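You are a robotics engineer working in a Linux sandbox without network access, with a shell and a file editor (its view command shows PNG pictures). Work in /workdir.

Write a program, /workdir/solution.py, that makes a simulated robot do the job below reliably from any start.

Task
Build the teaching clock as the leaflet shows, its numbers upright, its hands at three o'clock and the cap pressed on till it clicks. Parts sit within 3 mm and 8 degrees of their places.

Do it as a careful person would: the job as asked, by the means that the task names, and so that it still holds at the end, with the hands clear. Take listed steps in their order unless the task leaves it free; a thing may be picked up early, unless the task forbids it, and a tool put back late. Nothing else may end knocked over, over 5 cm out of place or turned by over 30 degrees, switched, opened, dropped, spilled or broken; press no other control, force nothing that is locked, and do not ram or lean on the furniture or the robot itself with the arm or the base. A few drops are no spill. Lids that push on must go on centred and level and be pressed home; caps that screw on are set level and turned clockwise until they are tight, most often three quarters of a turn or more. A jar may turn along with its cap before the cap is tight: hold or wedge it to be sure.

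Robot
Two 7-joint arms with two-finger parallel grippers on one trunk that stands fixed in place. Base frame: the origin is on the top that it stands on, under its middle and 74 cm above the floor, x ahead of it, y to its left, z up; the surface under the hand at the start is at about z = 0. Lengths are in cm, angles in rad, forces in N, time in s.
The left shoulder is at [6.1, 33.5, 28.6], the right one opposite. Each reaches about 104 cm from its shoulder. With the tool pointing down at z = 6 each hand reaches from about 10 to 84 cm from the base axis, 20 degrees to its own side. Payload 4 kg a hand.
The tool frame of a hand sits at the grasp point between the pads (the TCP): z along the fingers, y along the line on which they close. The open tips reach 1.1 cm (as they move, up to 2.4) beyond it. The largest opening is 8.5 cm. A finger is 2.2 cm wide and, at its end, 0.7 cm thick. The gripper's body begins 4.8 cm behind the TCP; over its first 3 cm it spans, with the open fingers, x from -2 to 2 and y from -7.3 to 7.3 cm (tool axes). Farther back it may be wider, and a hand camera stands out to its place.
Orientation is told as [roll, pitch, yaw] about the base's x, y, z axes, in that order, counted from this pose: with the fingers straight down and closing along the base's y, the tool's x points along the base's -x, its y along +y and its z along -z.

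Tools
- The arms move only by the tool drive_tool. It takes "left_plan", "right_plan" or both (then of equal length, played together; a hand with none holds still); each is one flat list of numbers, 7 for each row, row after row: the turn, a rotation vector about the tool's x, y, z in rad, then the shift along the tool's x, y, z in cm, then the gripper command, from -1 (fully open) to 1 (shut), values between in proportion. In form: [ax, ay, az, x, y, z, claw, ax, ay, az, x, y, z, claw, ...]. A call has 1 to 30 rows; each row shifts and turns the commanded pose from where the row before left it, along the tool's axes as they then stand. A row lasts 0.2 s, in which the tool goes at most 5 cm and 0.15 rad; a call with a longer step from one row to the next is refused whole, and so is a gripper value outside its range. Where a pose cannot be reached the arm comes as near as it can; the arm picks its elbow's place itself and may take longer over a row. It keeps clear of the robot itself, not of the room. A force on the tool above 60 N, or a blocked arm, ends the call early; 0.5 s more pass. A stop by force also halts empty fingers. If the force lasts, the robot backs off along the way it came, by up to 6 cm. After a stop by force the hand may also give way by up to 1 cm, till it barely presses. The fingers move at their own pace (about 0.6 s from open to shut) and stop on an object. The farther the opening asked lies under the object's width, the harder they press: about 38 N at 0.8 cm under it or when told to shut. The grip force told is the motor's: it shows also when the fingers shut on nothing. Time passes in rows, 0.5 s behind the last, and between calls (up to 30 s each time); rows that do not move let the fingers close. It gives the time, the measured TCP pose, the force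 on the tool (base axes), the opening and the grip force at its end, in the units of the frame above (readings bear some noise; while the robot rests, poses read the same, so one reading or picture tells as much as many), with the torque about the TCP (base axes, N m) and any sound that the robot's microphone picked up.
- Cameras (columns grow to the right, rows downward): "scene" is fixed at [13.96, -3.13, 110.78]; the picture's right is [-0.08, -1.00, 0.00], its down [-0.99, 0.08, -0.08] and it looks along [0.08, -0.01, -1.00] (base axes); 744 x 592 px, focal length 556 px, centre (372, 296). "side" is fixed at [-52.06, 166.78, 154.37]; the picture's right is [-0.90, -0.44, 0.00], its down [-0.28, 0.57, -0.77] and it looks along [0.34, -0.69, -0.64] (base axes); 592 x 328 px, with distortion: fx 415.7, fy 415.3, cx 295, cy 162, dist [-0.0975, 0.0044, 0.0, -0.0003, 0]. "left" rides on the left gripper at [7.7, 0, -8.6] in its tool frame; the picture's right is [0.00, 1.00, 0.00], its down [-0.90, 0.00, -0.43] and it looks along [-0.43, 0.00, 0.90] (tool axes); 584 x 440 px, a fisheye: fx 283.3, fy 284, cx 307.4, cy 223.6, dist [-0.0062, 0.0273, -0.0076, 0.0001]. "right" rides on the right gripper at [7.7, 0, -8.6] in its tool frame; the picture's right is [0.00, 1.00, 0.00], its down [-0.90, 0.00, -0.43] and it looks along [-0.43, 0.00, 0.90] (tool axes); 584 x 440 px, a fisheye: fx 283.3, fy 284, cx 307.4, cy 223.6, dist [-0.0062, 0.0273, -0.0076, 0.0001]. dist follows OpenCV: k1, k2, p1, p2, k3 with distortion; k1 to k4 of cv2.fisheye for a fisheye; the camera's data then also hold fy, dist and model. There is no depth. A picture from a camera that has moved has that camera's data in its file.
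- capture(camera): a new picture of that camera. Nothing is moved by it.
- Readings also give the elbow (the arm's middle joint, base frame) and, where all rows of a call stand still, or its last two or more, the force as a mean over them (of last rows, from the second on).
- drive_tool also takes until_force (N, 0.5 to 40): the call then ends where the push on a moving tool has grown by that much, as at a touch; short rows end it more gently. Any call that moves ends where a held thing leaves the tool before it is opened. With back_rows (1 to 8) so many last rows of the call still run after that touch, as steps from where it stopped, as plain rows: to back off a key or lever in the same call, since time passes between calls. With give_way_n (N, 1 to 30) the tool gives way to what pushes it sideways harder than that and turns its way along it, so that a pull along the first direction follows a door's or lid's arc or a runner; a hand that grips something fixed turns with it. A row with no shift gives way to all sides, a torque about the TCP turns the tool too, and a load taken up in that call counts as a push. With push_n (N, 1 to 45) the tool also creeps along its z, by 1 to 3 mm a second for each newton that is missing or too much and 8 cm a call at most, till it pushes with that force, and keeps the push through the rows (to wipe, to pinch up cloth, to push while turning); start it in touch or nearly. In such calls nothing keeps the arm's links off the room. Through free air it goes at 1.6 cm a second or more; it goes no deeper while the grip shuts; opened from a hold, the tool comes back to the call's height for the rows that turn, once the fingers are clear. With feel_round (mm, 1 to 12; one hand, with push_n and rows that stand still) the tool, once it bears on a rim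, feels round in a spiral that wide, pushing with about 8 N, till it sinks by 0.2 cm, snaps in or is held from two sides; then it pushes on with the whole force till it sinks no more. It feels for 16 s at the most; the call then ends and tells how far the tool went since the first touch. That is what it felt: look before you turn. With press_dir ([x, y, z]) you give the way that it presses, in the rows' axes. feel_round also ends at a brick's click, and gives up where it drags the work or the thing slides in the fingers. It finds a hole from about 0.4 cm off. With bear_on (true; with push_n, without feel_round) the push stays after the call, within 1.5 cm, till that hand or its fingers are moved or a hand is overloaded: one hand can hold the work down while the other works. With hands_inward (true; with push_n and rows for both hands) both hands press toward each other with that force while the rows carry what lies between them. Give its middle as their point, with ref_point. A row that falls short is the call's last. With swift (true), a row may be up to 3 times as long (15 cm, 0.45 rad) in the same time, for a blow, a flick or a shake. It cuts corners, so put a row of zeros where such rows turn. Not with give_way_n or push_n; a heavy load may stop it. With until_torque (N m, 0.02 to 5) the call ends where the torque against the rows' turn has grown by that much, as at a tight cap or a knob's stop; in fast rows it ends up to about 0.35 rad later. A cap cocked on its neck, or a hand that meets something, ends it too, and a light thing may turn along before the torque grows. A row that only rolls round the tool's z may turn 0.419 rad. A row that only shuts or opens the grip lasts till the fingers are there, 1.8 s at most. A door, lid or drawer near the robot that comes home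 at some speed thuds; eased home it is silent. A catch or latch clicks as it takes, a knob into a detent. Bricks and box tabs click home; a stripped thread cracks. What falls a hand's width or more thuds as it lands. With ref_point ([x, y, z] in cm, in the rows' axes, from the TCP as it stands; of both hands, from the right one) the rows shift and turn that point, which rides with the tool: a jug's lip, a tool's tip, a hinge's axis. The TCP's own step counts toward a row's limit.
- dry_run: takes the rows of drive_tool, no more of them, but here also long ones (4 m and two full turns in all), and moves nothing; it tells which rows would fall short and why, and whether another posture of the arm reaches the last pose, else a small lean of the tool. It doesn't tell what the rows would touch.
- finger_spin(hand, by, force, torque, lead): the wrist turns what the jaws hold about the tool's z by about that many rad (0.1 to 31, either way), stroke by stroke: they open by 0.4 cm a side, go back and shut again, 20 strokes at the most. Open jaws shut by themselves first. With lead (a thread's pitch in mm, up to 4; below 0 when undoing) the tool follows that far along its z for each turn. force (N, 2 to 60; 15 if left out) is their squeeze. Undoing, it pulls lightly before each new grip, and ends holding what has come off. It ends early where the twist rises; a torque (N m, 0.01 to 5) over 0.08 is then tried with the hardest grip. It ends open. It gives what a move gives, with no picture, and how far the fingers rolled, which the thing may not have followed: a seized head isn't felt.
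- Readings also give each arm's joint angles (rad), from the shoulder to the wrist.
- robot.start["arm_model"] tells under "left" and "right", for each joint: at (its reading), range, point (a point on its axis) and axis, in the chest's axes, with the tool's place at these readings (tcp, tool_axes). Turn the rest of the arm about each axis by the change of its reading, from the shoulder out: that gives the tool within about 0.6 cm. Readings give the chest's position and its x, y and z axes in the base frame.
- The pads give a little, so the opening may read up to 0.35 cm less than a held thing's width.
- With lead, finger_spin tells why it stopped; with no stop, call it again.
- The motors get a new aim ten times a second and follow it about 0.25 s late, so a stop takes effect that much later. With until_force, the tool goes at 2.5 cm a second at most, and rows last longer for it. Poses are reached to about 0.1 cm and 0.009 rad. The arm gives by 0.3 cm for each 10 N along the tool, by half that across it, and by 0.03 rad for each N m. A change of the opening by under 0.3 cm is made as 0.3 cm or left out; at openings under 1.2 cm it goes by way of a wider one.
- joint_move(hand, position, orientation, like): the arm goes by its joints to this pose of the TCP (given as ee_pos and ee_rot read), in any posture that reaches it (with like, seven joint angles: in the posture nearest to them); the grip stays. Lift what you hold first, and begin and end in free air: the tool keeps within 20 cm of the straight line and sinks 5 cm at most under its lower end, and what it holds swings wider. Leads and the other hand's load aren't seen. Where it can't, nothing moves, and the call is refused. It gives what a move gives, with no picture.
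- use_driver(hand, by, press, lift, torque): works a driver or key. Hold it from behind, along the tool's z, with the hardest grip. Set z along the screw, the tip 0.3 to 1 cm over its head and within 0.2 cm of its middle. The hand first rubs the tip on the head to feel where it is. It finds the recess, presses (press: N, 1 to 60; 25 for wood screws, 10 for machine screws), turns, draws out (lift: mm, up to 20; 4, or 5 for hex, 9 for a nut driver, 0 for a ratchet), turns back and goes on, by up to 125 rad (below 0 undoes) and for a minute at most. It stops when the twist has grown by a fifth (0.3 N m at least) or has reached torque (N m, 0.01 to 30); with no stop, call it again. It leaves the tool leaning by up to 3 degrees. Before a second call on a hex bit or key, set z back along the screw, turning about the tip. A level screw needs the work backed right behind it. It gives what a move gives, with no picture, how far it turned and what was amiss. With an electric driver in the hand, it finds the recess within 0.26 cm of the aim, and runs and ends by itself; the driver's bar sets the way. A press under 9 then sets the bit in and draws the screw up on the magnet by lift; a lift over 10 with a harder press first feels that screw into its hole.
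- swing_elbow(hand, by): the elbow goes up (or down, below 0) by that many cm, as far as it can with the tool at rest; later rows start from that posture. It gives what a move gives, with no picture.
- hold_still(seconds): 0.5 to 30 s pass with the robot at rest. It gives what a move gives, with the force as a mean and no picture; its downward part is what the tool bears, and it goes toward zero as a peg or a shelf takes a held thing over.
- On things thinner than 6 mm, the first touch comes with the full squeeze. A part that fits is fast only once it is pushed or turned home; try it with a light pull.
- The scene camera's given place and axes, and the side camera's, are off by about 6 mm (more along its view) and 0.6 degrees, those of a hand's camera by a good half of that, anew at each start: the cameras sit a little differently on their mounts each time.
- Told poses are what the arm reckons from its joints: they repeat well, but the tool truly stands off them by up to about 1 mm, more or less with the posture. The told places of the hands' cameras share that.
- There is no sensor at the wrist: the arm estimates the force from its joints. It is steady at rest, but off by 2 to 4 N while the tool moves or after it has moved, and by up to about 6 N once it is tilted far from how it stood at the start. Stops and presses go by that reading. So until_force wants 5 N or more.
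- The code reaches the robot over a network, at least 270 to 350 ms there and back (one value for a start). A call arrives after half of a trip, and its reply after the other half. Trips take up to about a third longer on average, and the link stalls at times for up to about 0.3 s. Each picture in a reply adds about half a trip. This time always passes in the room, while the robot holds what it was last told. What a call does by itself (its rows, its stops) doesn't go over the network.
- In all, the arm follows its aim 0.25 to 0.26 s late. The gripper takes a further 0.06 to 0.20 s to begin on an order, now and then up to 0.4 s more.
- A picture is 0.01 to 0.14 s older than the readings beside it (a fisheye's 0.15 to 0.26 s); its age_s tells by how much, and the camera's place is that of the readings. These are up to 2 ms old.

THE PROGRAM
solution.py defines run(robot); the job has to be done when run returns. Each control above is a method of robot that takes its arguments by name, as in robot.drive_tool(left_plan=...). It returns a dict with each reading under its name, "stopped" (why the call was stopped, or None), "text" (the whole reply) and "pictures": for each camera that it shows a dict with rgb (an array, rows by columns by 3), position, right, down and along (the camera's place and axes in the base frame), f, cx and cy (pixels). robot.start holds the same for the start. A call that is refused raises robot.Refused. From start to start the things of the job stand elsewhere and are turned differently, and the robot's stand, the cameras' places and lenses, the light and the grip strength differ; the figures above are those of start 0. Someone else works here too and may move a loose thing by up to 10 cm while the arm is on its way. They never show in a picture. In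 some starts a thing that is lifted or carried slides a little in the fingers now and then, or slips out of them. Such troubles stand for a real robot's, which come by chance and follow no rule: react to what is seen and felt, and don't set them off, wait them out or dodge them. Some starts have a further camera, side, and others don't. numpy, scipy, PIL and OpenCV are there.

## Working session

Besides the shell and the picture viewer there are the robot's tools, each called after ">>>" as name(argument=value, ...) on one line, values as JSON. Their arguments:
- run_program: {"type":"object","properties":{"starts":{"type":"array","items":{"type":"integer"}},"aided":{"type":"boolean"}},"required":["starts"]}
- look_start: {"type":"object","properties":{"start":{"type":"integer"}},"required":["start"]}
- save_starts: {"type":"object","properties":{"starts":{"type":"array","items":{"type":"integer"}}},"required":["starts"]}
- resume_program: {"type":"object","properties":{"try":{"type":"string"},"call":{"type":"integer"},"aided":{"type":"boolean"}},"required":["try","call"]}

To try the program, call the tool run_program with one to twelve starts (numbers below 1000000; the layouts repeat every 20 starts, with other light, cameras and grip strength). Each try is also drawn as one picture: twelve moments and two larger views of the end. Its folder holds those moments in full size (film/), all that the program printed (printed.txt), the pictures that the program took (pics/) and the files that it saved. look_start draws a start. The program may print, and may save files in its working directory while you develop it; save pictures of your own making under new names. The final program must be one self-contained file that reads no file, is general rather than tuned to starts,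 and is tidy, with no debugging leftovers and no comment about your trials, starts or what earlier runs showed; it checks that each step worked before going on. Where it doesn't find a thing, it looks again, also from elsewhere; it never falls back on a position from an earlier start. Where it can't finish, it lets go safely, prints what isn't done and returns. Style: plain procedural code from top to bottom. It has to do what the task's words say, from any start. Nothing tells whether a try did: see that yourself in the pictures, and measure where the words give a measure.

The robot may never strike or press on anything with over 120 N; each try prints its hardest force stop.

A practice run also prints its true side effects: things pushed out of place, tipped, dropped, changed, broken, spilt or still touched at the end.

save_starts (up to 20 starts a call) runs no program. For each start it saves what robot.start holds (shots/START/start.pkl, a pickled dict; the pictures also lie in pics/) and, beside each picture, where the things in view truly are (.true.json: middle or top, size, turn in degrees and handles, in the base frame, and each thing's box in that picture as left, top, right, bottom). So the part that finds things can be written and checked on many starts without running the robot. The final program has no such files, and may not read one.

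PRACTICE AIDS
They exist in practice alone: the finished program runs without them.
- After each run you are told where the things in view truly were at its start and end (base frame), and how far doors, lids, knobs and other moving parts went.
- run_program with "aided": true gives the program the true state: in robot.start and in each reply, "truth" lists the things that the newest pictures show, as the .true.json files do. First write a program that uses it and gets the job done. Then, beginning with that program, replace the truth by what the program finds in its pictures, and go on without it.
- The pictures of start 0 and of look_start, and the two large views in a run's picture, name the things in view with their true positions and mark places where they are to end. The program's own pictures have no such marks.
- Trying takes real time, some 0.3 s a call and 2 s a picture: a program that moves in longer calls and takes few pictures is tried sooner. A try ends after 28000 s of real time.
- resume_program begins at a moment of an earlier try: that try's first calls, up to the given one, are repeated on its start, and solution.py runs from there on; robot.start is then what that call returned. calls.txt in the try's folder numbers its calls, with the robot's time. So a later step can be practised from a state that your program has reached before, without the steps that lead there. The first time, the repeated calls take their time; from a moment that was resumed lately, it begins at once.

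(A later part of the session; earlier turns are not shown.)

>>> run_program(starts=[4,19,9,3,15,7], aided=true)

```text
start 4: the program crashed; ended at 146 s after 63 calls; force stops 0; side effects: clock is still touched; picture: runs/015_start4/film.png
truly, at the start (base frame, cm): teaching clock face middle [21.8, 12.0, 2.9], turned -90.0 degrees; oblong number block middle [24.0, 47.8, 1.6], turned -71.0 degrees; oval number block middle [23.9, 40.9, 1.6], turned -126.0 degrees; round number block middle [23.8, 34.0, 1.6], turned -41.0 degrees; pentagon number block middle [17.3, 47.9, 1.6], turned -106.0 degrees; half-round number block middle [17.1, 41.1, 1.6], turned -61.0 degrees; diamond number block middle [16.9, 34.2, 1.6], turned -16.0 degrees; hexagon number block middle [23.7, -10.1, 1.6], turned -118.0 degrees; triangle number block middle [23.9, -16.9, 1.6], turned -78.0 degrees; octagon number block middle [22.9, -23.9, 1.6], turned -153.0 degrees; square number block middle [16.8, -9.7, 1.6], turned -58.0 degrees; trapezium number block middle [16.4, -16.6, 1.6], turned -113.0 degrees; slanted number block middle [16.0, -23.5, 1.6], turned -83.0 degrees; hour hand middle [30.9, 43.9, 0.9], turned 179.0 degrees; spacer ring middle [30.7, 34.0, 0.8], turned -91.0 degrees; minute hand middle [30.1, -19.7, 0.9], turned -3.0 degrees
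truly, at the end (base frame, cm): teaching clock face middle [21.8, 12.0, 2.9], turned -90.0 degrees; oblong number block middle [24.0, 47.8, 1.6], turned -71.0 degrees; oval number block middle [23.9, 40.9, 1.6], turned -126.0 degrees; round number block middle [23.8, 34.0, 1.6], turned -41.0 degrees; pentagon number block middle [17.3, 47.9, 1.6], turned -106.0 degrees; half-round number block middle [17.1, 41.1, 1.6], turned -61.0 degrees; diamond number block middle [16.9, 34.2, 1.6], turned -16.0 degrees; hexagon number block middle [23.7, -10.1, 1.6], turned -118.0 degrees; triangle number block middle [23.9, -16.9, 1.6], turned -78.0 degrees; octagon number block middle [22.9, -23.9, 1.6], turned -153.0 degrees; square number block middle [31.0, 6.8, 4.4], turned -90.0 degrees; trapezium number block middle [16.4, -16.6, 1.6], turned -113.0 degrees; slanted number block middle [16.0, -23.5, 1.6], turned -83.0 degrees; hour hand middle [30.9, 43.9, 0.9], turned 179.0 degrees; spacer ring middle [30.7, 34.0, 0.8], turned -91.0 degrees; minute hand middle [30.1, -19.7, 0.9], turned -3.0 degrees



























































































































































































































































































































































































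.
Traceback (most recent call last):
  File "solution.py", line 1703, in run
    try: _run(_Robot(robot))
         ~~~~^^^^^^^^^^^^^^^
  File "solution.py", line 1621, in run
    build(job, KIT[:-1])
    ~~~~~^^^^^^^^^^^^^^^
  File "solution.py", line 1602, in build
    install(job, part)
    ~~~~~~~^^^^^^^^^^^
  File "solution.py", line 1732, in install
    try: _install(job, part)
         ~~~~~~~~^^^^^^^^^^^
  File "solution.py", line 1667, in w
    r = f(*a, **k); show(r, *a, **k); return r
  File "solution.py", line 1571, in install
    (shift if turning else put_in)(job, part, plans[0])
    ~~~~~~~~~~~~~~~~~~~~~~~~~~~~~~^^^^^^^^^^^^^^^^^^^^^
  File "solution.py", line 1483, in put_in
    went_in, hold = insert(job, part, plan, hold)
                    ~~~~~~^^^^^^^^^^^^^^^^^^^^^^^
  File "solution.py", line 1744, in insert
    r = _insert(job, part, plan, hold); DEV['askew'] = False
  File "solution.py", line 1667, in w
    r = f(*a, **k); show(r, *a, **k); return r
  File "solution.py", line 1453, in insert
    hold, face = sight_hold(view, part, tcp(job, arm), hold), face_in(job, view)
                                                              ~~~~~~~^^^^^^^^^^^
  File "solution.py", line 1166, in face_in
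    before, face = face, next((fit for fit in fits if fit is not None), None)
                         ~~~~^^^^^^^^^^^^^^^^^^^^^^^^^^^^^^^^^^^^^^^^^^^^^^^^
  File "solution.py", line 1166, in <genexpr>
    before, face = face, next((fit for fit in fits if fit is not None), None)
                                              ^^^^
  File "solution.py", line 1165, in <genexpr>
    fits = (fit_face(view, face, play)[0] for play in (0.1, 0.5))
            ~~~~~~~~^^^^^^^^^^^^^^^^^^
  File "solution.py", line 1667, in w
    r = f(*a, **k); show(r, *a, **k); return r
                    ~~~~^^^^^^^^^^^^
TypeError: _ff() takes 3 positional arguments but 4 were given

start 19: the program crashed; ended at 133 s after 63 calls; force stops 0; side effects: none; picture: runs/015_start19/film.png
truly, at the start (base frame, cm): teaching clock face middle [26.8, 7.0, 2.9], turned -90.0 degrees; oblong number block middle [27.9, 43.4, 1.6], turned -70.0 degrees; oval number block middle [27.9, 36.5, 1.6], turned -125.0 degrees; round number block middle [27.9, 29.6, 1.6], turned -40.0 degrees; pentagon number block middle [21.2, 43.4, 1.6], turned -105.0 degrees; half-round number block middle [21.1, 36.6, 1.6], turned -60.0 degrees; diamond number block middle [21.0, 29.6, 1.6], turned -15.0 degrees; hexagon number block middle [27.8, -14.8, 1.6], turned -112.0 degrees; triangle number block middle [28.7, -21.5, 1.6], turned -72.0 degrees; octagon number block middle [28.4, -28.6, 1.6], turned -147.0 degrees; square number block middle [20.9, -15.1, 1.6], turned -52.0 degrees; trapezium number block middle [21.2, -22.0, 1.6], turned -107.0 degrees; slanted number block middle [21.6, -28.9, 1.6], turned -77.0 degrees; hour hand middle [34.8, 39.7, 0.9], turned -180.0 degrees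; spacer ring middle [34.8, 29.7, 0.8], turned -90.0 degrees; minute hand middle [35.1, -23.7, 0.9], turned 3.0 degrees
truly, at the end (base frame, cm): teaching clock face middle [26.8, 7.0, 2.9], turned -90.0 degrees; oblong number block middle [27.9, 43.4, 1.6], turned -70.0 degrees; oval number block middle [27.9, 36.5, 1.6], turned -125.0 degrees; round number block middle [27.9, 29.6, 1.6], turned -40.0 degrees; pentagon number block middle [21.2, 43.4, 1.6], turned -105.0 degrees; half-round number block middle [21.1, 36.6, 1.6], turned -60.0 degrees; diamond number block middle [21.0, 29.6, 1.6], turned -15.0 degrees; hexagon number block middle [27.8, -14.8, 1.6], turned -112.0 degrees; triangle number block middle [28.7, -21.5, 1.6], turned -72.0 degrees; octagon number block middle [28.4, -28.6, 1.6], turned -147.0 degrees; square number block middle [32.4, -1.8, 3.2], turned -92.0 degrees; trapezium number block middle [21.2, -22.0, 1.6], turned -107.0 degrees; slanted number block middle [21.6, -28.9, 1.6], turned -77.0 degrees; hour hand middle [34.8, 39.7, 0.9], turned -180.0 degrees; spacer ring middle [34.8, 29.7, 0.8], turned -90.0 degrees; minute hand middle [35.1, -23.7, 0.9], turned 3.0 degrees


















































































































































































































































































































































































































































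.
Traceback (most recent call last):
  File "solution.py", line 1703, in run
    try: _run(_Robot(robot))
         ~~~~^^^^^^^^^^^^^^^
  File "solution.py", line 1621, in run
    build(job, KIT[:-1])
    ~~~~~^^^^^^^^^^^^^^^
  File "solution.py", line 1602, in build
    install(job, part)
    ~~~~~~~^^^^^^^^^^^
  File "solution.py", line 1732, in install
    try: _install(job, part)
         ~~~~~~~~^^^^^^^^^^^
  File "solution.py", line 1667, in w
    r = f(*a, **k); show(r, *a, **k); return r
  File "solution.py", line 1556, in install
    locate(job, part)
    ~~~~~~^^^^^^^^^^^
  File "solution.py", line 1326, in locate
    refresh(job, view, spot, 15, part)
    ~~~~~~~^^^^^^^^^^^^^^^^^^^^^^^^^^^
  File "solution.py", line 1667, in w
    r = f(*a, **k); show(r, *a, **k); return r
  File "solution.py", line 1273, in refresh
    T = seated_pose(job, view, part) if part is target and part["name"] in job["carried"] else None
        ~~~~~~~~~~~^^^^^^^^^^^^^^^^^
  File "solution.py", line 1667, in w
    r = f(*a, **k); show(r, *a, **k); return r
  File "solution.py", line 1237, in seated_pose
    face = face_in(job, view)
  File "solution.py", line 1166, in face_in
    before, face = face, next((fit for fit in fits if fit is not None), None)
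                         ~~~~^^^^^^^^^^^^^^^^^^^^^^^^^^^^^^^^^^^^^^^^^^^^^^^^
  File "solution.py", line 1166, in <genexpr>
    before, face = face, next((fit for fit in fits if fit is not None), None)
                                              ^^^^
  File "solution.py", line 1165, in <genexpr>
    fits = (fit_face(view, face, play)[0] for play in (0.1, 0.5))
            ~~~~~~~~^^^^^^^^^^^^^^^^^^
  File "solution.py", line 1667, in w
    r = f(*a, **k); show(r, *a, **k); return r
                    ~~~~^^^^^^^^^^^^
TypeError: _ff() takes 3 positional arguments but 4 were given

start 9: the program crashed; ended at 124 s after 62 calls; force stops 0; side effects: none; picture: runs/015_start9/film.png
truly, at the start (base frame, cm): teaching clock face middle [21.8, 12.0, 2.9], turned -90.0 degrees; oblong number block middle [23.4, 47.4, 1.6], turned -68.0 degrees; oval number block middle [23.6, 40.5, 1.6], turned -123.0 degrees; round number block middle [23.8, 33.6, 1.6], turned -38.0 degrees; pentagon number block middle [16.7, 47.1, 1.6], turned -103.0 degrees; half-round number block middle [16.8, 40.3, 1.6], turned -58.0 degrees; diamond number block middle [16.9, 33.4, 1.6], turned -13.0 degrees; hexagon number block middle [23.4, -11.4, 1.6], turned -112.0 degrees; triangle number block middle [24.3, -18.1, 1.6], turned -72.0 degrees; octagon number block middle [24.2, -25.2, 1.6], turned -147.0 degrees; square number block middle [16.5, -11.8, 1.6], turned -52.0 degrees; trapezium number block middle [16.9, -18.7, 1.6], turned -107.0 degrees; slanted number block middle [17.3, -25.6, 1.6], turned -77.0 degrees; hour hand middle [30.4, 43.8, 0.9], turned -178.0 degrees; spacer ring middle [30.7, 33.9, 0.8], turned -88.0 degrees; minute hand middle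 [30.8, -20.3, 0.9], turned 3.0 degrees
truly, at the end (base frame, cm): teaching clock face middle [21.8, 12.0, 2.9], turned -90.0 degrees; oblong number block middle [23.4, 47.4, 1.6], turned -68.0 degrees; oval number block middle [23.6, 40.5, 1.6], turned -123.0 degrees; round number block middle [23.8, 33.6, 1.6], turned -38.0 degrees; pentagon number block middle [16.7, 47.1, 1.6], turned -103.0 degrees; half-round number block middle [16.8, 40.3, 1.6], turned -58.0 degrees; diamond number block middle [16.9, 33.4, 1.6], turned -13.0 degrees; hexagon number block middle [23.4, -11.4, 1.6], turned -112.0 degrees; triangle number block middle [24.3, -18.1, 1.6], turned -72.0 degrees; octagon number block middle [24.2, -25.2, 1.6], turned -147.0 degrees; square number block middle [19.4, -9.9, 1.6], turned -79.0 degrees; trapezium number block middle [16.9, -18.7, 1.6], turned -107.0 degrees; slanted number block middle [17.3, -25.6, 1.6], turned -77.0 degrees; hour hand middle [30.4, 43.8, 0.9], turned -178.0 degrees; spacer ring middle [30.7, 33.9, 0.8], turned -88.0 degrees; minute hand middle [30.8, -20.3, 0.9], turned 3.0 degrees


















































































































































































































































































































































































































































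.
Traceback (most recent call last):
  File "solution.py", line 1703, in run
    try: _run(_Robot(robot))
         ~~~~^^^^^^^^^^^^^^^
  File "solution.py", line 1621, in run
    build(job, KIT[:-1])
    ~~~~~^^^^^^^^^^^^^^^
  File "solution.py", line 1602, in build
    install(job, part)
    ~~~~~~~^^^^^^^^^^^
  File "solution.py", line 1732, in install
    try: _install(job, part)
         ~~~~~~~~^^^^^^^^^^^
  File "solution.py", line 1667, in w
    r = f(*a, **k); show(r, *a, **k); return r
  File "solution.py", line 1556, in install
    locate(job, part)
    ~~~~~~^^^^^^^^^^^
  File "solution.py", line 1326, in locate
    refresh(job, view, spot, 15, part)
    ~~~~~~~^^^^^^^^^^^^^^^^^^^^^^^^^^^
  File "solution.py", line 1667, in w
    r = f(*a, **k); show(r, *a, **k); return r
  File "solution.py", line 1273, in refresh
    T = seated_pose(job, view, part) if part is target and part["name"] in job["carried"] else None
        ~~~~~~~~~~~^^^^^^^^^^^^^^^^^
  File "solution.py", line 1667, in w
    r = f(*a, **k); show(r, *a, **k); return r
  File "solution.py", line 1237, in seated_pose
    face = face_in(job, view)
  File "solution.py", line 1166, in face_in
    before, face = face, next((fit for fit in fits if fit is not None), None)
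                         ~~~~^^^^^^^^^^^^^^^^^^^^^^^^^^^^^^^^^^^^^^^^^^^^^^^^
  File "solution.py", line 1166, in <genexpr>
    before, face = face, next((fit for fit in fits if fit is not None), None)
                                              ^^^^
  File "solution.py", line 1165, in <genexpr>
    fits = (fit_face(view, face, play)[0] for play in (0.1, 0.5))
            ~~~~~~~~^^^^^^^^^^^^^^^^^^
  File "solution.py", line 1667, in w
    r = f(*a, **k); show(r, *a, **k); return r
                    ~~~~^^^^^^^^^^^^
TypeError: _ff() takes 3 positional arguments but 4 were given

start 3: the program crashed; ended at 146 s after 59 calls; force stops 0; side effects: clock is still touched; picture: runs/015_start3/film.png
truly, at the start (base frame, cm): teaching clock face middle [31.8, 12.0, 2.9], turned -90.0 degrees; oblong number block middle [32.9, 48.4, 1.6], turned -70.0 degrees; oval number block middle [32.9, 41.5, 1.6], turned -125.0 degrees; round number block middle [32.9, 34.6, 1.6], turned -40.0 degrees; pentagon number block middle [26.2, 48.4, 1.6], turned -105.0 degrees; half-round number block middle [26.1, 41.6, 1.6], turned -60.0 degrees; diamond number block middle [26.0, 34.6, 1.6], turned -15.0 degrees; hexagon number block middle [34.0, -10.9, 1.6], turned -113.0 degrees; triangle number block middle [34.8, -17.6, 1.6], turned -73.0 degrees; octagon number block middle [34.5, -24.7, 1.6], turned -148.0 degrees; square number block middle [27.1, -11.2, 1.6], turned -53.0 degrees; trapezium number block middle [27.4, -18.1, 1.6], turned -108.0 degrees; slanted number block middle [27.6, -25.0, 1.6], turned -78.0 degrees; hour hand middle [39.8, 44.7, 0.9], turned -180.0 degrees; spacer ring middle [39.8, 34.7, 0.8], turned -90.0 degrees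; minute hand middle [41.2, -19.9, 0.9], turned 2.0 degrees
truly, at the end (base frame, cm): teaching clock face middle [31.8, 12.0, 2.9], turned -90.0 degrees; oblong number block middle [32.9, 48.4, 1.6], turned -70.0 degrees; oval number block middle [32.9, 41.5, 1.6], turned -125.0 degrees; round number block middle [32.9, 34.6, 1.6], turned -40.0 degrees; pentagon number block middle [26.2, 48.4, 1.6], turned -105.0 degrees; half-round number block middle [26.1, 41.6, 1.6], turned -60.0 degrees; diamond number block middle [26.0, 34.6, 1.6], turned -15.0 degrees; hexagon number block middle [34.0, -10.9, 1.6], turned -113.0 degrees; triangle number block middle [34.8, -17.6, 1.6], turned -73.0 degrees; octagon number block middle [34.5, -24.7, 1.6], turned -148.0 degrees; square number block middle [41.0, 6.8, 4.8], turned -90.0 degrees; trapezium number block middle [27.4, -18.1, 1.6], turned -108.0 degrees; slanted number block middle [27.6, -25.0, 1.6], turned -78.0 degrees; hour hand middle [39.8, 44.7, 0.9], turned -180.0 degrees; spacer ring middle [39.8, 34.7, 0.8], turned -90.0 degrees; minute hand middle [41.2, -19.9, 0.9], turned 2.0 degrees



























































































































































































































































































































































































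.
Traceback (most recent call last):
  File "solution.py", line 1703, in run
    try: _run(_Robot(robot))
         ~~~~^^^^^^^^^^^^^^^
  File "solution.py", line 1621, in run
    build(job, KIT[:-1])
    ~~~~~^^^^^^^^^^^^^^^
  File "solution.py", line 1602, in build
    install(job, part)
    ~~~~~~~^^^^^^^^^^^
  File "solution.py", line 1732, in install
    try: _install(job, part)
         ~~~~~~~~^^^^^^^^^^^
  File "solution.py", line 1667, in w
    r = f(*a, **k); show(r, *a, **k); return r
  File "solution.py", line 1571, in install
    (shift if turning else put_in)(job, part, plans[0])
    ~~~~~~~~~~~~~~~~~~~~~~~~~~~~~~^^^^^^^^^^^^^^^^^^^^^
  File "solution.py", line 1483, in put_in
    went_in, hold = insert(job, part, plan, hold)
                    ~~~~~~^^^^^^^^^^^^^^^^^^^^^^^
  File "solution.py", line 1744, in insert
    r = _insert(job, part, plan, hold); DEV['askew'] = False
  File "solution.py", line 1667, in w
    r = f(*a, **k); show(r, *a, **k); return r
  File "solution.py", line 1453, in insert
    hold, face = sight_hold(view, part, tcp(job, arm), hold), face_in(job, view)
                                                              ~~~~~~~^^^^^^^^^^^
  File "solution.py", line 1166, in face_in
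    before, face = face, next((fit for fit in fits if fit is not None), None)
                         ~~~~^^^^^^^^^^^^^^^^^^^^^^^^^^^^^^^^^^^^^^^^^^^^^^^^
  File "solution.py", line 1166, in <genexpr>
    before, face = face, next((fit for fit in fits if fit is not None), None)
                                              ^^^^
  File "solution.py", line 1165, in <genexpr>
    fits = (fit_face(view, face, play)[0] for play in (0.1, 0.5))
            ~~~~~~~~^^^^^^^^^^^^^^^^^^
  File "solution.py", line 1667, in w
    r = f(*a, **k); show(r, *a, **k); return r
                    ~~~~^^^^^^^^^^^^
TypeError: _ff() takes 3 positional arguments but 4 were given

start 15: the program crashed; ended at 120 s after 56 calls; force stops 0; side effects: clock is still touched; picture: runs/015_start15/film.png
truly, at the start (base frame, cm): teaching clock face middle [31.8, 2.0, 2.9], turned -90.0 degrees; oblong number block middle [34.1, 36.9, 1.6], turned -72.0 degrees; oval number block middle [33.9, 30.0, 1.6], turned -127.0 degrees; round number block middle [33.7, 23.1, 1.6], turned -42.0 degrees; pentagon number block middle [27.4, 37.0, 1.6], turned -107.0 degrees; half-round number block middle [15.3, 26.0, 1.2], turned -153.0 degrees; diamond number block middle [26.8, 23.3, 1.6], turned -17.0 degrees; hexagon number block middle [33.4, -21.1, 1.6], turned -113.0 degrees; triangle number block middle [34.2, -27.9, 1.6], turned -73.0 degrees; octagon number block middle [33.9, -34.9, 1.6], turned -148.0 degrees; square number block middle [26.5, -21.4, 1.6], turned -53.0 degrees; trapezium number block middle [26.8, -28.3, 1.6], turned -108.0 degrees; slanted number block middle [27.0, -35.2, 1.6], turned -78.0 degrees; hour hand middle [40.9, 32.9, 0.9], turned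 178.0 degrees; spacer ring middle [40.6, 23.0, 0.8], turned -92.0 degrees; minute hand middle [40.7, -30.1, 0.9], turned 2.0 degrees
truly, at the end (base frame, cm): teaching clock face middle [31.8, 2.0, 2.9], turned -90.0 degrees; oblong number block middle [34.1, 36.9, 1.6], turned -72.0 degrees; oval number block middle [33.9, 30.0, 1.6], turned -127.0 degrees; round number block middle [33.7, 23.1, 1.6], turned -42.0 degrees; pentagon number block middle [27.4, 37.0, 1.6], turned -107.0 degrees; half-round number block middle [15.3, 26.0, 1.2], turned -153.0 degrees; diamond number block middle [26.8, 23.3, 1.6], turned -17.0 degrees; hexagon number block middle [33.4, -21.1, 1.6], turned -113.0 degrees; triangle number block middle [34.2, -27.9, 1.6], turned -73.0 degrees; octagon number block middle [33.9, -34.9, 1.6], turned -148.0 degrees; square number block middle [41.0, -3.3, 4.8], turned -90.0 degrees; trapezium number block middle [26.8, -28.3, 1.6], turned -108.0 degrees; slanted number block middle [27.0, -35.2, 1.6], turned -78.0 degrees; hour hand middle [40.9, 32.9, 0.9], turned 178.0 degrees; spacer ring middle [40.6, 23.0, 0.8], turned -92.0 degrees; minute hand middle [40.7, -30.1, 0.9], turned 2.0 degrees



























































































































































































































































































































































































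.
Traceback (most recent call last):
  File "solution.py", line 1703, in run
    try: _run(_Robot(robot))
         ~~~~^^^^^^^^^^^^^^^
  File "solution.py", line 1621, in run
    build(job, KIT[:-1])
    ~~~~~^^^^^^^^^^^^^^^
  File "solution.py", line 1602, in build
    install(job, part)
    ~~~~~~~^^^^^^^^^^^
  File "solution.py", line 1732, in install
    try: _install(job, part)
         ~~~~~~~~^^^^^^^^^^^
  File "solution.py", line 1667, in w
    r = f(*a, **k); show(r, *a, **k); return r
  File "solution.py", line 1571, in install
    (shift if turning else put_in)(job, part, plans[0])
    ~~~~~~~~~~~~~~~~~~~~~~~~~~~~~~^^^^^^^^^^^^^^^^^^^^^
  File "solution.py", line 1483, in put_in
    went_in, hold = insert(job, part, plan, hold)
                    ~~~~~~^^^^^^^^^^^^^^^^^^^^^^^
  File "solution.py", line 1744, in insert
    r = _insert(job, part, plan, hold); DEV['askew'] = False
  File "solution.py", line 1667, in w
    r = f(*a, **k); show(r, *a, **k); return r
  File "solution.py", line 1453, in insert
    hold, face = sight_hold(view, part, tcp(job, arm), hold), face_in(job, view)
                                                              ~~~~~~~^^^^^^^^^^^
  File "solution.py", line 1166, in face_in
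    before, face = face, next((fit for fit in fits if fit is not None), None)
                         ~~~~^^^^^^^^^^^^^^^^^^^^^^^^^^^^^^^^^^^^^^^^^^^^^^^^
  File "solution.py", line 1166, in <genexpr>
    before, face = face, next((fit for fit in fits if fit is not None), None)
                                              ^^^^
  File "solution.py", line 1165, in <genexpr>
    fits = (fit_face(view, face, play)[0] for play in (0.1, 0.5))
            ~~~~~~~~^^^^^^^^^^^^^^^^^^
  File "solution.py", line 1667, in w
    r = f(*a, **k); show(r, *a, **k); return r
                    ~~~~^^^^^^^^^^^^
TypeError: _ff() takes 3 positional arguments but 4 were given

start 7: the program crashed; ended at 119 s after 56 calls; force stops 0; side effects: clock is still touched; picture: runs/015_start7/film.png
truly, at the start (base frame, cm): teaching clock face middle [26.8, 7.0, 2.9], turned -90.0 degrees; oblong number block middle [28.2, 42.3, 1.6], turned -65.0 degrees; oval number block middle [28.8, 35.4, 1.6], turned -120.0 degrees; round number block middle [29.4, 28.5, 1.6], turned -35.0 degrees; pentagon number block middle [21.5, 41.7, 1.6], turned -100.0 degrees; half-round number block middle [22.1, 34.9, 1.6], turned -55.0 degrees; diamond number block middle [22.5, 27.9, 1.6], turned -10.0 degrees; hexagon number block middle [29.2, -14.4, 1.6], turned -119.0 degrees; triangle number block middle [29.3, -21.2, 1.6], turned -79.0 degrees; octagon number block middle [28.3, -28.1, 1.6], turned -154.0 degrees; square number block middle [22.3, -13.9, 1.6], turned -59.0 degrees; trapezium number block middle [21.9, -20.8, 1.6], turned -114.0 degrees; slanted number block middle [21.4, -27.7, 1.6], turned -84.0 degrees; hour hand middle [35.4, 39.2, 0.9], turned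 -175.0 degrees; spacer ring middle [36.3, 29.2, 0.8], turned -85.0 degrees; minute hand middle [35.5, -24.1, 0.9], turned -4.0 degrees
truly, at the end (base frame, cm): teaching clock face middle [26.8, 7.0, 2.9], turned -90.0 degrees; oblong number block middle [28.2, 42.3, 1.6], turned -65.0 degrees; oval number block middle [28.8, 35.4, 1.6], turned -120.0 degrees; round number block middle [29.4, 28.5, 1.6], turned -35.0 degrees; pentagon number block middle [21.5, 41.7, 1.6], turned -100.0 degrees; half-round number block middle [22.1, 34.9, 1.6], turned -55.0 degrees; diamond number block middle [22.5, 27.9, 1.6], turned -10.0 degrees; hexagon number block middle [29.2, -14.4, 1.6], turned -119.0 degrees; triangle number block middle [29.3, -21.2, 1.6], turned -79.0 degrees; octagon number block middle [28.3, -28.1, 1.6], turned -154.0 degrees; square number block middle [36.0, 1.7, 4.7], turned -90.0 degrees; trapezium number block middle [21.9, -20.8, 1.6], turned -114.0 degrees; slanted number block middle [21.4, -27.7, 1.6], turned -84.0 degrees; hour hand middle [35.4, 39.2, 0.9], turned -175.0 degrees; spacer ring middle [36.3, 29.2, 0.8], turned -85.0 degrees; minute hand middle [35.5, -24.1, 0.9], turned -4.0 degrees



























































































































































































































































































































































































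.
Traceback (most recent call last):
  File "solution.py", line 1703, in run
    try: _run(_Robot(robot))
         ~~~~^^^^^^^^^^^^^^^
  File "solution.py", line 1621, in run
    build(job, KIT[:-1])
    ~~~~~^^^^^^^^^^^^^^^
  File "solution.py", line 1602, in build
    install(job, part)
    ~~~~~~~^^^^^^^^^^^
  File "solution.py", line 1732, in install
    try: _install(job, part)
         ~~~~~~~~^^^^^^^^^^^
  File "solution.py", line 1667, in w
    r = f(*a, **k); show(r, *a, **k); return r
  File "solution.py", line 1571, in install
    (shift if turning else put_in)(job, part, plans[0])
    ~~~~~~~~~~~~~~~~~~~~~~~~~~~~~~^^^^^^^^^^^^^^^^^^^^^
  File "solution.py", line 1483, in put_in
    went_in, hold = insert(job, part, plan, hold)
                    ~~~~~~^^^^^^^^^^^^^^^^^^^^^^^
  File "solution.py", line 1744, in insert
    r = _insert(job, part, plan, hold); DEV['askew'] = False
  File "solution.py", line 1667, in w
    r = f(*a, **k); show(r, *a, **k); return r
  File "solution.py", line 1453, in insert
    hold, face = sight_hold(view, part, tcp(job, arm), hold), face_in(job, view)
                                                              ~~~~~~~^^^^^^^^^^^
  File "solution.py", line 1166, in face_in
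    before, face = face, next((fit for fit in fits if fit is not None), None)
                         ~~~~^^^^^^^^^^^^^^^^^^^^^^^^^^^^^^^^^^^^^^^^^^^^^^^^
  File "solution.py", line 1166, in <genexpr>
    before, face = face, next((fit for fit in fits if fit is not None), None)
                                              ^^^^
  File "solution.py", line 1165, in <genexpr>
    fits = (fit_face(view, face, play)[0] for play in (0.1, 0.5))
            ~~~~~~~~^^^^^^^^^^^^^^^^^^
  File "solution.py", line 1667, in w
    r = f(*a, **k); show(r, *a, **k); return r
                    ~~~~^^^^^^^^^^^^
TypeError: _ff() takes 3 positional arguments but 4 were given
```

```bash
cd /workdir; cat dev/hooks.py; cat dev/build.sh; cat dev/drop.py; wc -l dev/*.py
```

```text
# ================================================================ dev hooks
import pickle, time, sys, traceback
np.set_printoptions(precision=2, suppress=True, linewidth=200)
LOG = []
DEV = dict(n=0, truth={}, job=None)
NAMES = ['square','oval','triangle','diamond','pentagon','trapezium','oblong','octagon','half-round','slanted','hexagon','round','hour','spacer','minute','cap']
def _p6(T): return None if T is None else np.r_[T[:3,3], np.degrees(turn_of(T))]
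class _Robot:
    def __init__(s, r): s.r = r; s.start = r.start; s.Refused = r.Refused
    def __getattr__(s, k):
        f = getattr(s.r, k)
        def g(**kw):
            DEV['n'] += 1
            who = '<'.join(fr.name for fr in traceback.extract_stack()[-2:-8:-1] if fr.name not in ('drive','w','_run','run','<module>'))
            try: r = f(**kw)
            except s.r.Refused as e:
                DEV['n'] -= 1; print('   REFUSED', k, who, e); raise
            if k == 'capture':
                job = DEV['job']; c = kw['camera']; arm = [a for a in job['arms'] if a['name'] == c] if job else []
                LOG.append(dict(n=DEV['n'], camera=c, who=who, truth=r.get('truth'), reply={a: b for a, b in job['reply'].items() if a not in ('pictures','truth','arm_model')} if job else None,
                    pic={a: b for a, b in r['pictures'][c].items() if a != 'rgb'}, mount=arm[0]['mount'] if arm else np.eye(4), gains=arm[0]['gains'] if arm else 1.0,
                    face=job and job['face'], poses=job and dict(job['poses']), part=DEV.get('part')))
                print(f"  #{DEV['n']} PIC{len(LOG)} {c} {who}")
            elif k == 'dry_run':
                if 'short' in r['text']: print(f"  #{DEV['n']} dry", r['text'][:300])
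            else:
                h = kw.get('hand') or ('left' if 'left_plan' in kw else 'right')
                extra = {a: b for a, b in r.items() if not a.startswith(('left','right','chest','truth','pictures','text','time','stopped'))}
                print(f"  #{DEV['n']} t{r['time_s']:.0f} {k[:5]} {h[0]} {who[:34]}", np.array(r[h+'_ee_pos']), 'F', np.array(r[h+'_wrist_force']), 'gap', r[h+'_finger_gap'], r[h+'_gripper_force'], *([np.array(r[h+'_joint angles'])] if k == 'joint_move' else []), r['stopped'] or '', extra or '')
                if DEV.get('text') or 'click' in r['text'] or 'thud' in r['text']: print('     TEXT', r['text'][:260].replace('\n', ' | '), '...', r['text'][-200:].replace('\n', ' | '))
            return r
        return g
def _wrap(name, show):
    f = globals().get(name)
    if f is None: return
    def w(*a, **k):
        if a and isinstance(a[0], dict) and 'robot' in a[0]: DEV['job'] = a[0]
        if name == 'install': DEV['part'] = a[1]['name']; print('=====', a[1]['name'])
        r = f(*a, **k); show(r, *a, **k); return r
    globals()[name] = w
_wrap('install', lambda *a: 0)
_wrap('look', lambda *a: 0)
_wrap('find_face', lambda r, job, *a: print('FACE', _p6(job['face'])))
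_wrap('scene_view', lambda *a: 0)
_wrap('calibrate_camera', lambda r, job, arm: print('CAL', arm['name'], _p6(arm['mount']), arm['gains'], _p6(job['face'])))
def _pl(p): return p and (p['side'][1][0], p['side'][2], float(p['way'][3]), int(p['swivel']), round(float(p['cost']), 2), round(float(p['opening'] - p['width']), 2))
def _pm(r, job, part, s, g, grips):
    if traceback.extract_stack()[-3].name == 'install': print('  plan', part['name'], _p6(s), len(r), [_pl(p) for p in r[:2]])
_wrap('plan_moves', _pm)
_wrap('plan_rest', lambda r, job, part: print('  REST', part['name'], _p6(job['poses'][part['name']]), _pl(r), r and (r['way'][4:], _p6(r['goal'])[:3], round(np.degrees(tilt_of(r['goal']))))))
_wrap('pick', lambda r, *a: print('  pick', 'ok' if r is not None else 'FAILED'))
_wrap('sight_hold', lambda r, view, part, tool, hold: print('  held', _p6(inv(hold) @ r)))
_wrap('seated_pose', lambda r, job, view, part: print('  seated', part['name'], r is not None and _p6(inv(job['face'] @ part['seat']) @ r)[5].round(1)))
_wrap('insert', lambda r, *a: print('  insert', r[0]))
_wrap('calibrate', lambda r, *a: print('  discord', round(r[2], 3)))
_wrap('inspect', lambda r, *a: print('  inspect', r))
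_wrap('stray_paint', lambda r, view, part, *a: print('    paint', part['name'], r[:3].round(1).tolist()))
def _mf(r, views, part, spot):
    print('  FALLEN', part['name'], _p6(r[0]), 'tilt', np.degrees(tilt_of(r[0])).round(), round(r[1], 2)); LOG[-1].setdefault('fallen', []).append((part['name'], spot, len(views), r))
_wrap('measure_fallen', _mf)
def _fp(r, view, part, start, doubt, sunk=0.0, **k):
    who = traceback.extract_stack()[-3].name
    if who in ('sight_hold', 'seated_pose'):
        if who == 'seated_pose' or doubt[2] < .1: print('    fit', who, _p6(inv(start) @ r[0]), np.round(r[1:], 2)); LOG[-1].setdefault('fits', []).append((who, part['name'], start, r))
_wrap('fit_part', _fp)
def _ff(r, view, face, **k):
    if r[0] is None or 'insert' in [f.name for f in traceback.extract_stack()]: print('    face', None if r[0] is None else _p6(inv(face) @ r[0]), len(r[1]['points']))
_wrap('fit_face', _ff)
def _rf(r, job, view, spot, half, target):
    old = LOG[-1]['poses']
    print('    saw', target['name'], _p6(job['poses'].get(target['name'])), {k: str(_p6(v)[[0,1,2,5]]) for k, v in job['poses'].items() if k not in old or norm(old[k][:3,3]-v[:3,3]) > .35})
_wrap('refresh', _rf)
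_run = run
def run(robot):
    try: _run(_Robot(robot))
    finally:
        pickle.dump(LOG, open('log.pk', 'wb')); print('cpu', time.process_time()); print('.' + ' ' * 10 + '\n' * 1500 + '.')
#!/bin/sh
cd /workdir/dev
cat s1_kit.py s2_vision.py s3_arm.py s4_job.py > ../solution.py
[ "$1" = final ] || cat hooks.py $1 >> ../solution.py
python3 -m py_compile ../solution.py && wc -l ../solution.py; rm -rf ../__pycache__
# dev only: opens the fingers once on each part's way, to exercise the recovery code
_rng = np.random.default_rng(int(time.time()) % 1000 + __import__('os').getpid())
_dropped = set()
_transport, _install, _look = transport, install, look
def transport(job, part, plan, hold, goal):
    if part['name'] in _dropped or traceback.extract_stack()[-2].name != 'put_in': return _transport(job, part, plan, hold, goal)
    _dropped.add(part['name']); arm = plan['arm']
    path = [T @ inv(hold) for T in route(job, part, tcp(job, arm) @ hold, goal)]
    rows = rows_along(aim_of(job, arm), path, arm['gap'], 3.0)[:27]
    k = int(_rng.integers(0, len(rows)))
    rows[k:, 6] = 1 - 2 * min(plan['width'] + 1.2, 8.5) / FULL_GAP
    rows = np.vstack([rows, np.tile(np.r_[np.zeros(6), rows[-1, 6]], (3, 1))])[:k + 4]
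    job['reply'] = job['robot'].drive_tool(**{arm['name'] + '_plan': rows.ravel().tolist()}); arm['aim'] = None
    print('  DROP', part['name'], k, len(rows), _p6(tcp(job, arm) @ hold)); DEV['fresh'] = True
    return False
_holds = holds
def holds(job, plan): return _holds(job, plan) and not DEV.get('fresh')
def look(job, arm):
    v = _look(job, arm); DEV['fresh'] = False
    if DEV.get('part') in _dropped:
        n = NAMES[[p['name'] for p in KIT].index(DEV['part'])]
        t = [(t['centre'], t['yaw'], t['tilt'], t['foot_top_z']) for t in LOG[-1]['truth'] or [] if t['name'].startswith(n)]
        if t and t != DEV.get('lastt'): print('  TRUTH', DEV['part'], t[0]); DEV['lastt'] = t
    return v
_given=set()
def install(job, part):
    try: _install(job, part)
    except Trouble as e: print('  GIVEUP', e); job['done'].add(part['name']); _given.add(part['name'])
_inspect = inspect
def inspect(job):
    job['done'] -= _given
    r = _inspect(job); job['done'] |= _given
    return r
# a weak first push on the cap, and hands first put on askew
_feel_in, _insert, _seat_for, _askew = feel_in, insert, seat_for, set()
def feel_in(job, arm, force): _feel_in(job, arm, 4 if force > 20 else force)
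def insert(job, part, plan, hold):
    DEV['askew'] = part['kind'] == 'hand' and part['name'] not in _askew
    r = _insert(job, part, plan, hold); DEV['askew'] = False
    if r[0]: _askew.add(part['name'])
    return r
def seat_for(job, part, start):
    return _seat_for(job, part, start) @ flat(0, 0, 0, 0.3 if DEV.get('askew') else 0)
_dropped |= {p['name'] for p in KIT if _rng.random() < (0.45 if p['kind'] == 'block' else 0.3) and p['name'] not in ('block 3',)}
    36 dev/base.py
    29 dev/bias.py
    53 dev/calib0.py
    21 dev/cam.py
    28 dev/data.py
    44 dev/drop.py
     7 dev/drops.py
     9 dev/ed.py
    43 dev/glyph.py
    16 dev/glyph2.py
    10 dev/gt.py
    79 dev/hooks.py
     9 dev/ins.py
    23 dev/kin.py
    24 dev/kin2.py
     8 dev/mont.py
    24 dev/rp.py
   197 dev/s1_kit.py
   471 dev/s2_vision.py
   445 dev/s3_arm.py
   513 dev/s4_job.py
     7 dev/shapes.py
    19 dev/tv.py
  2115 total
```

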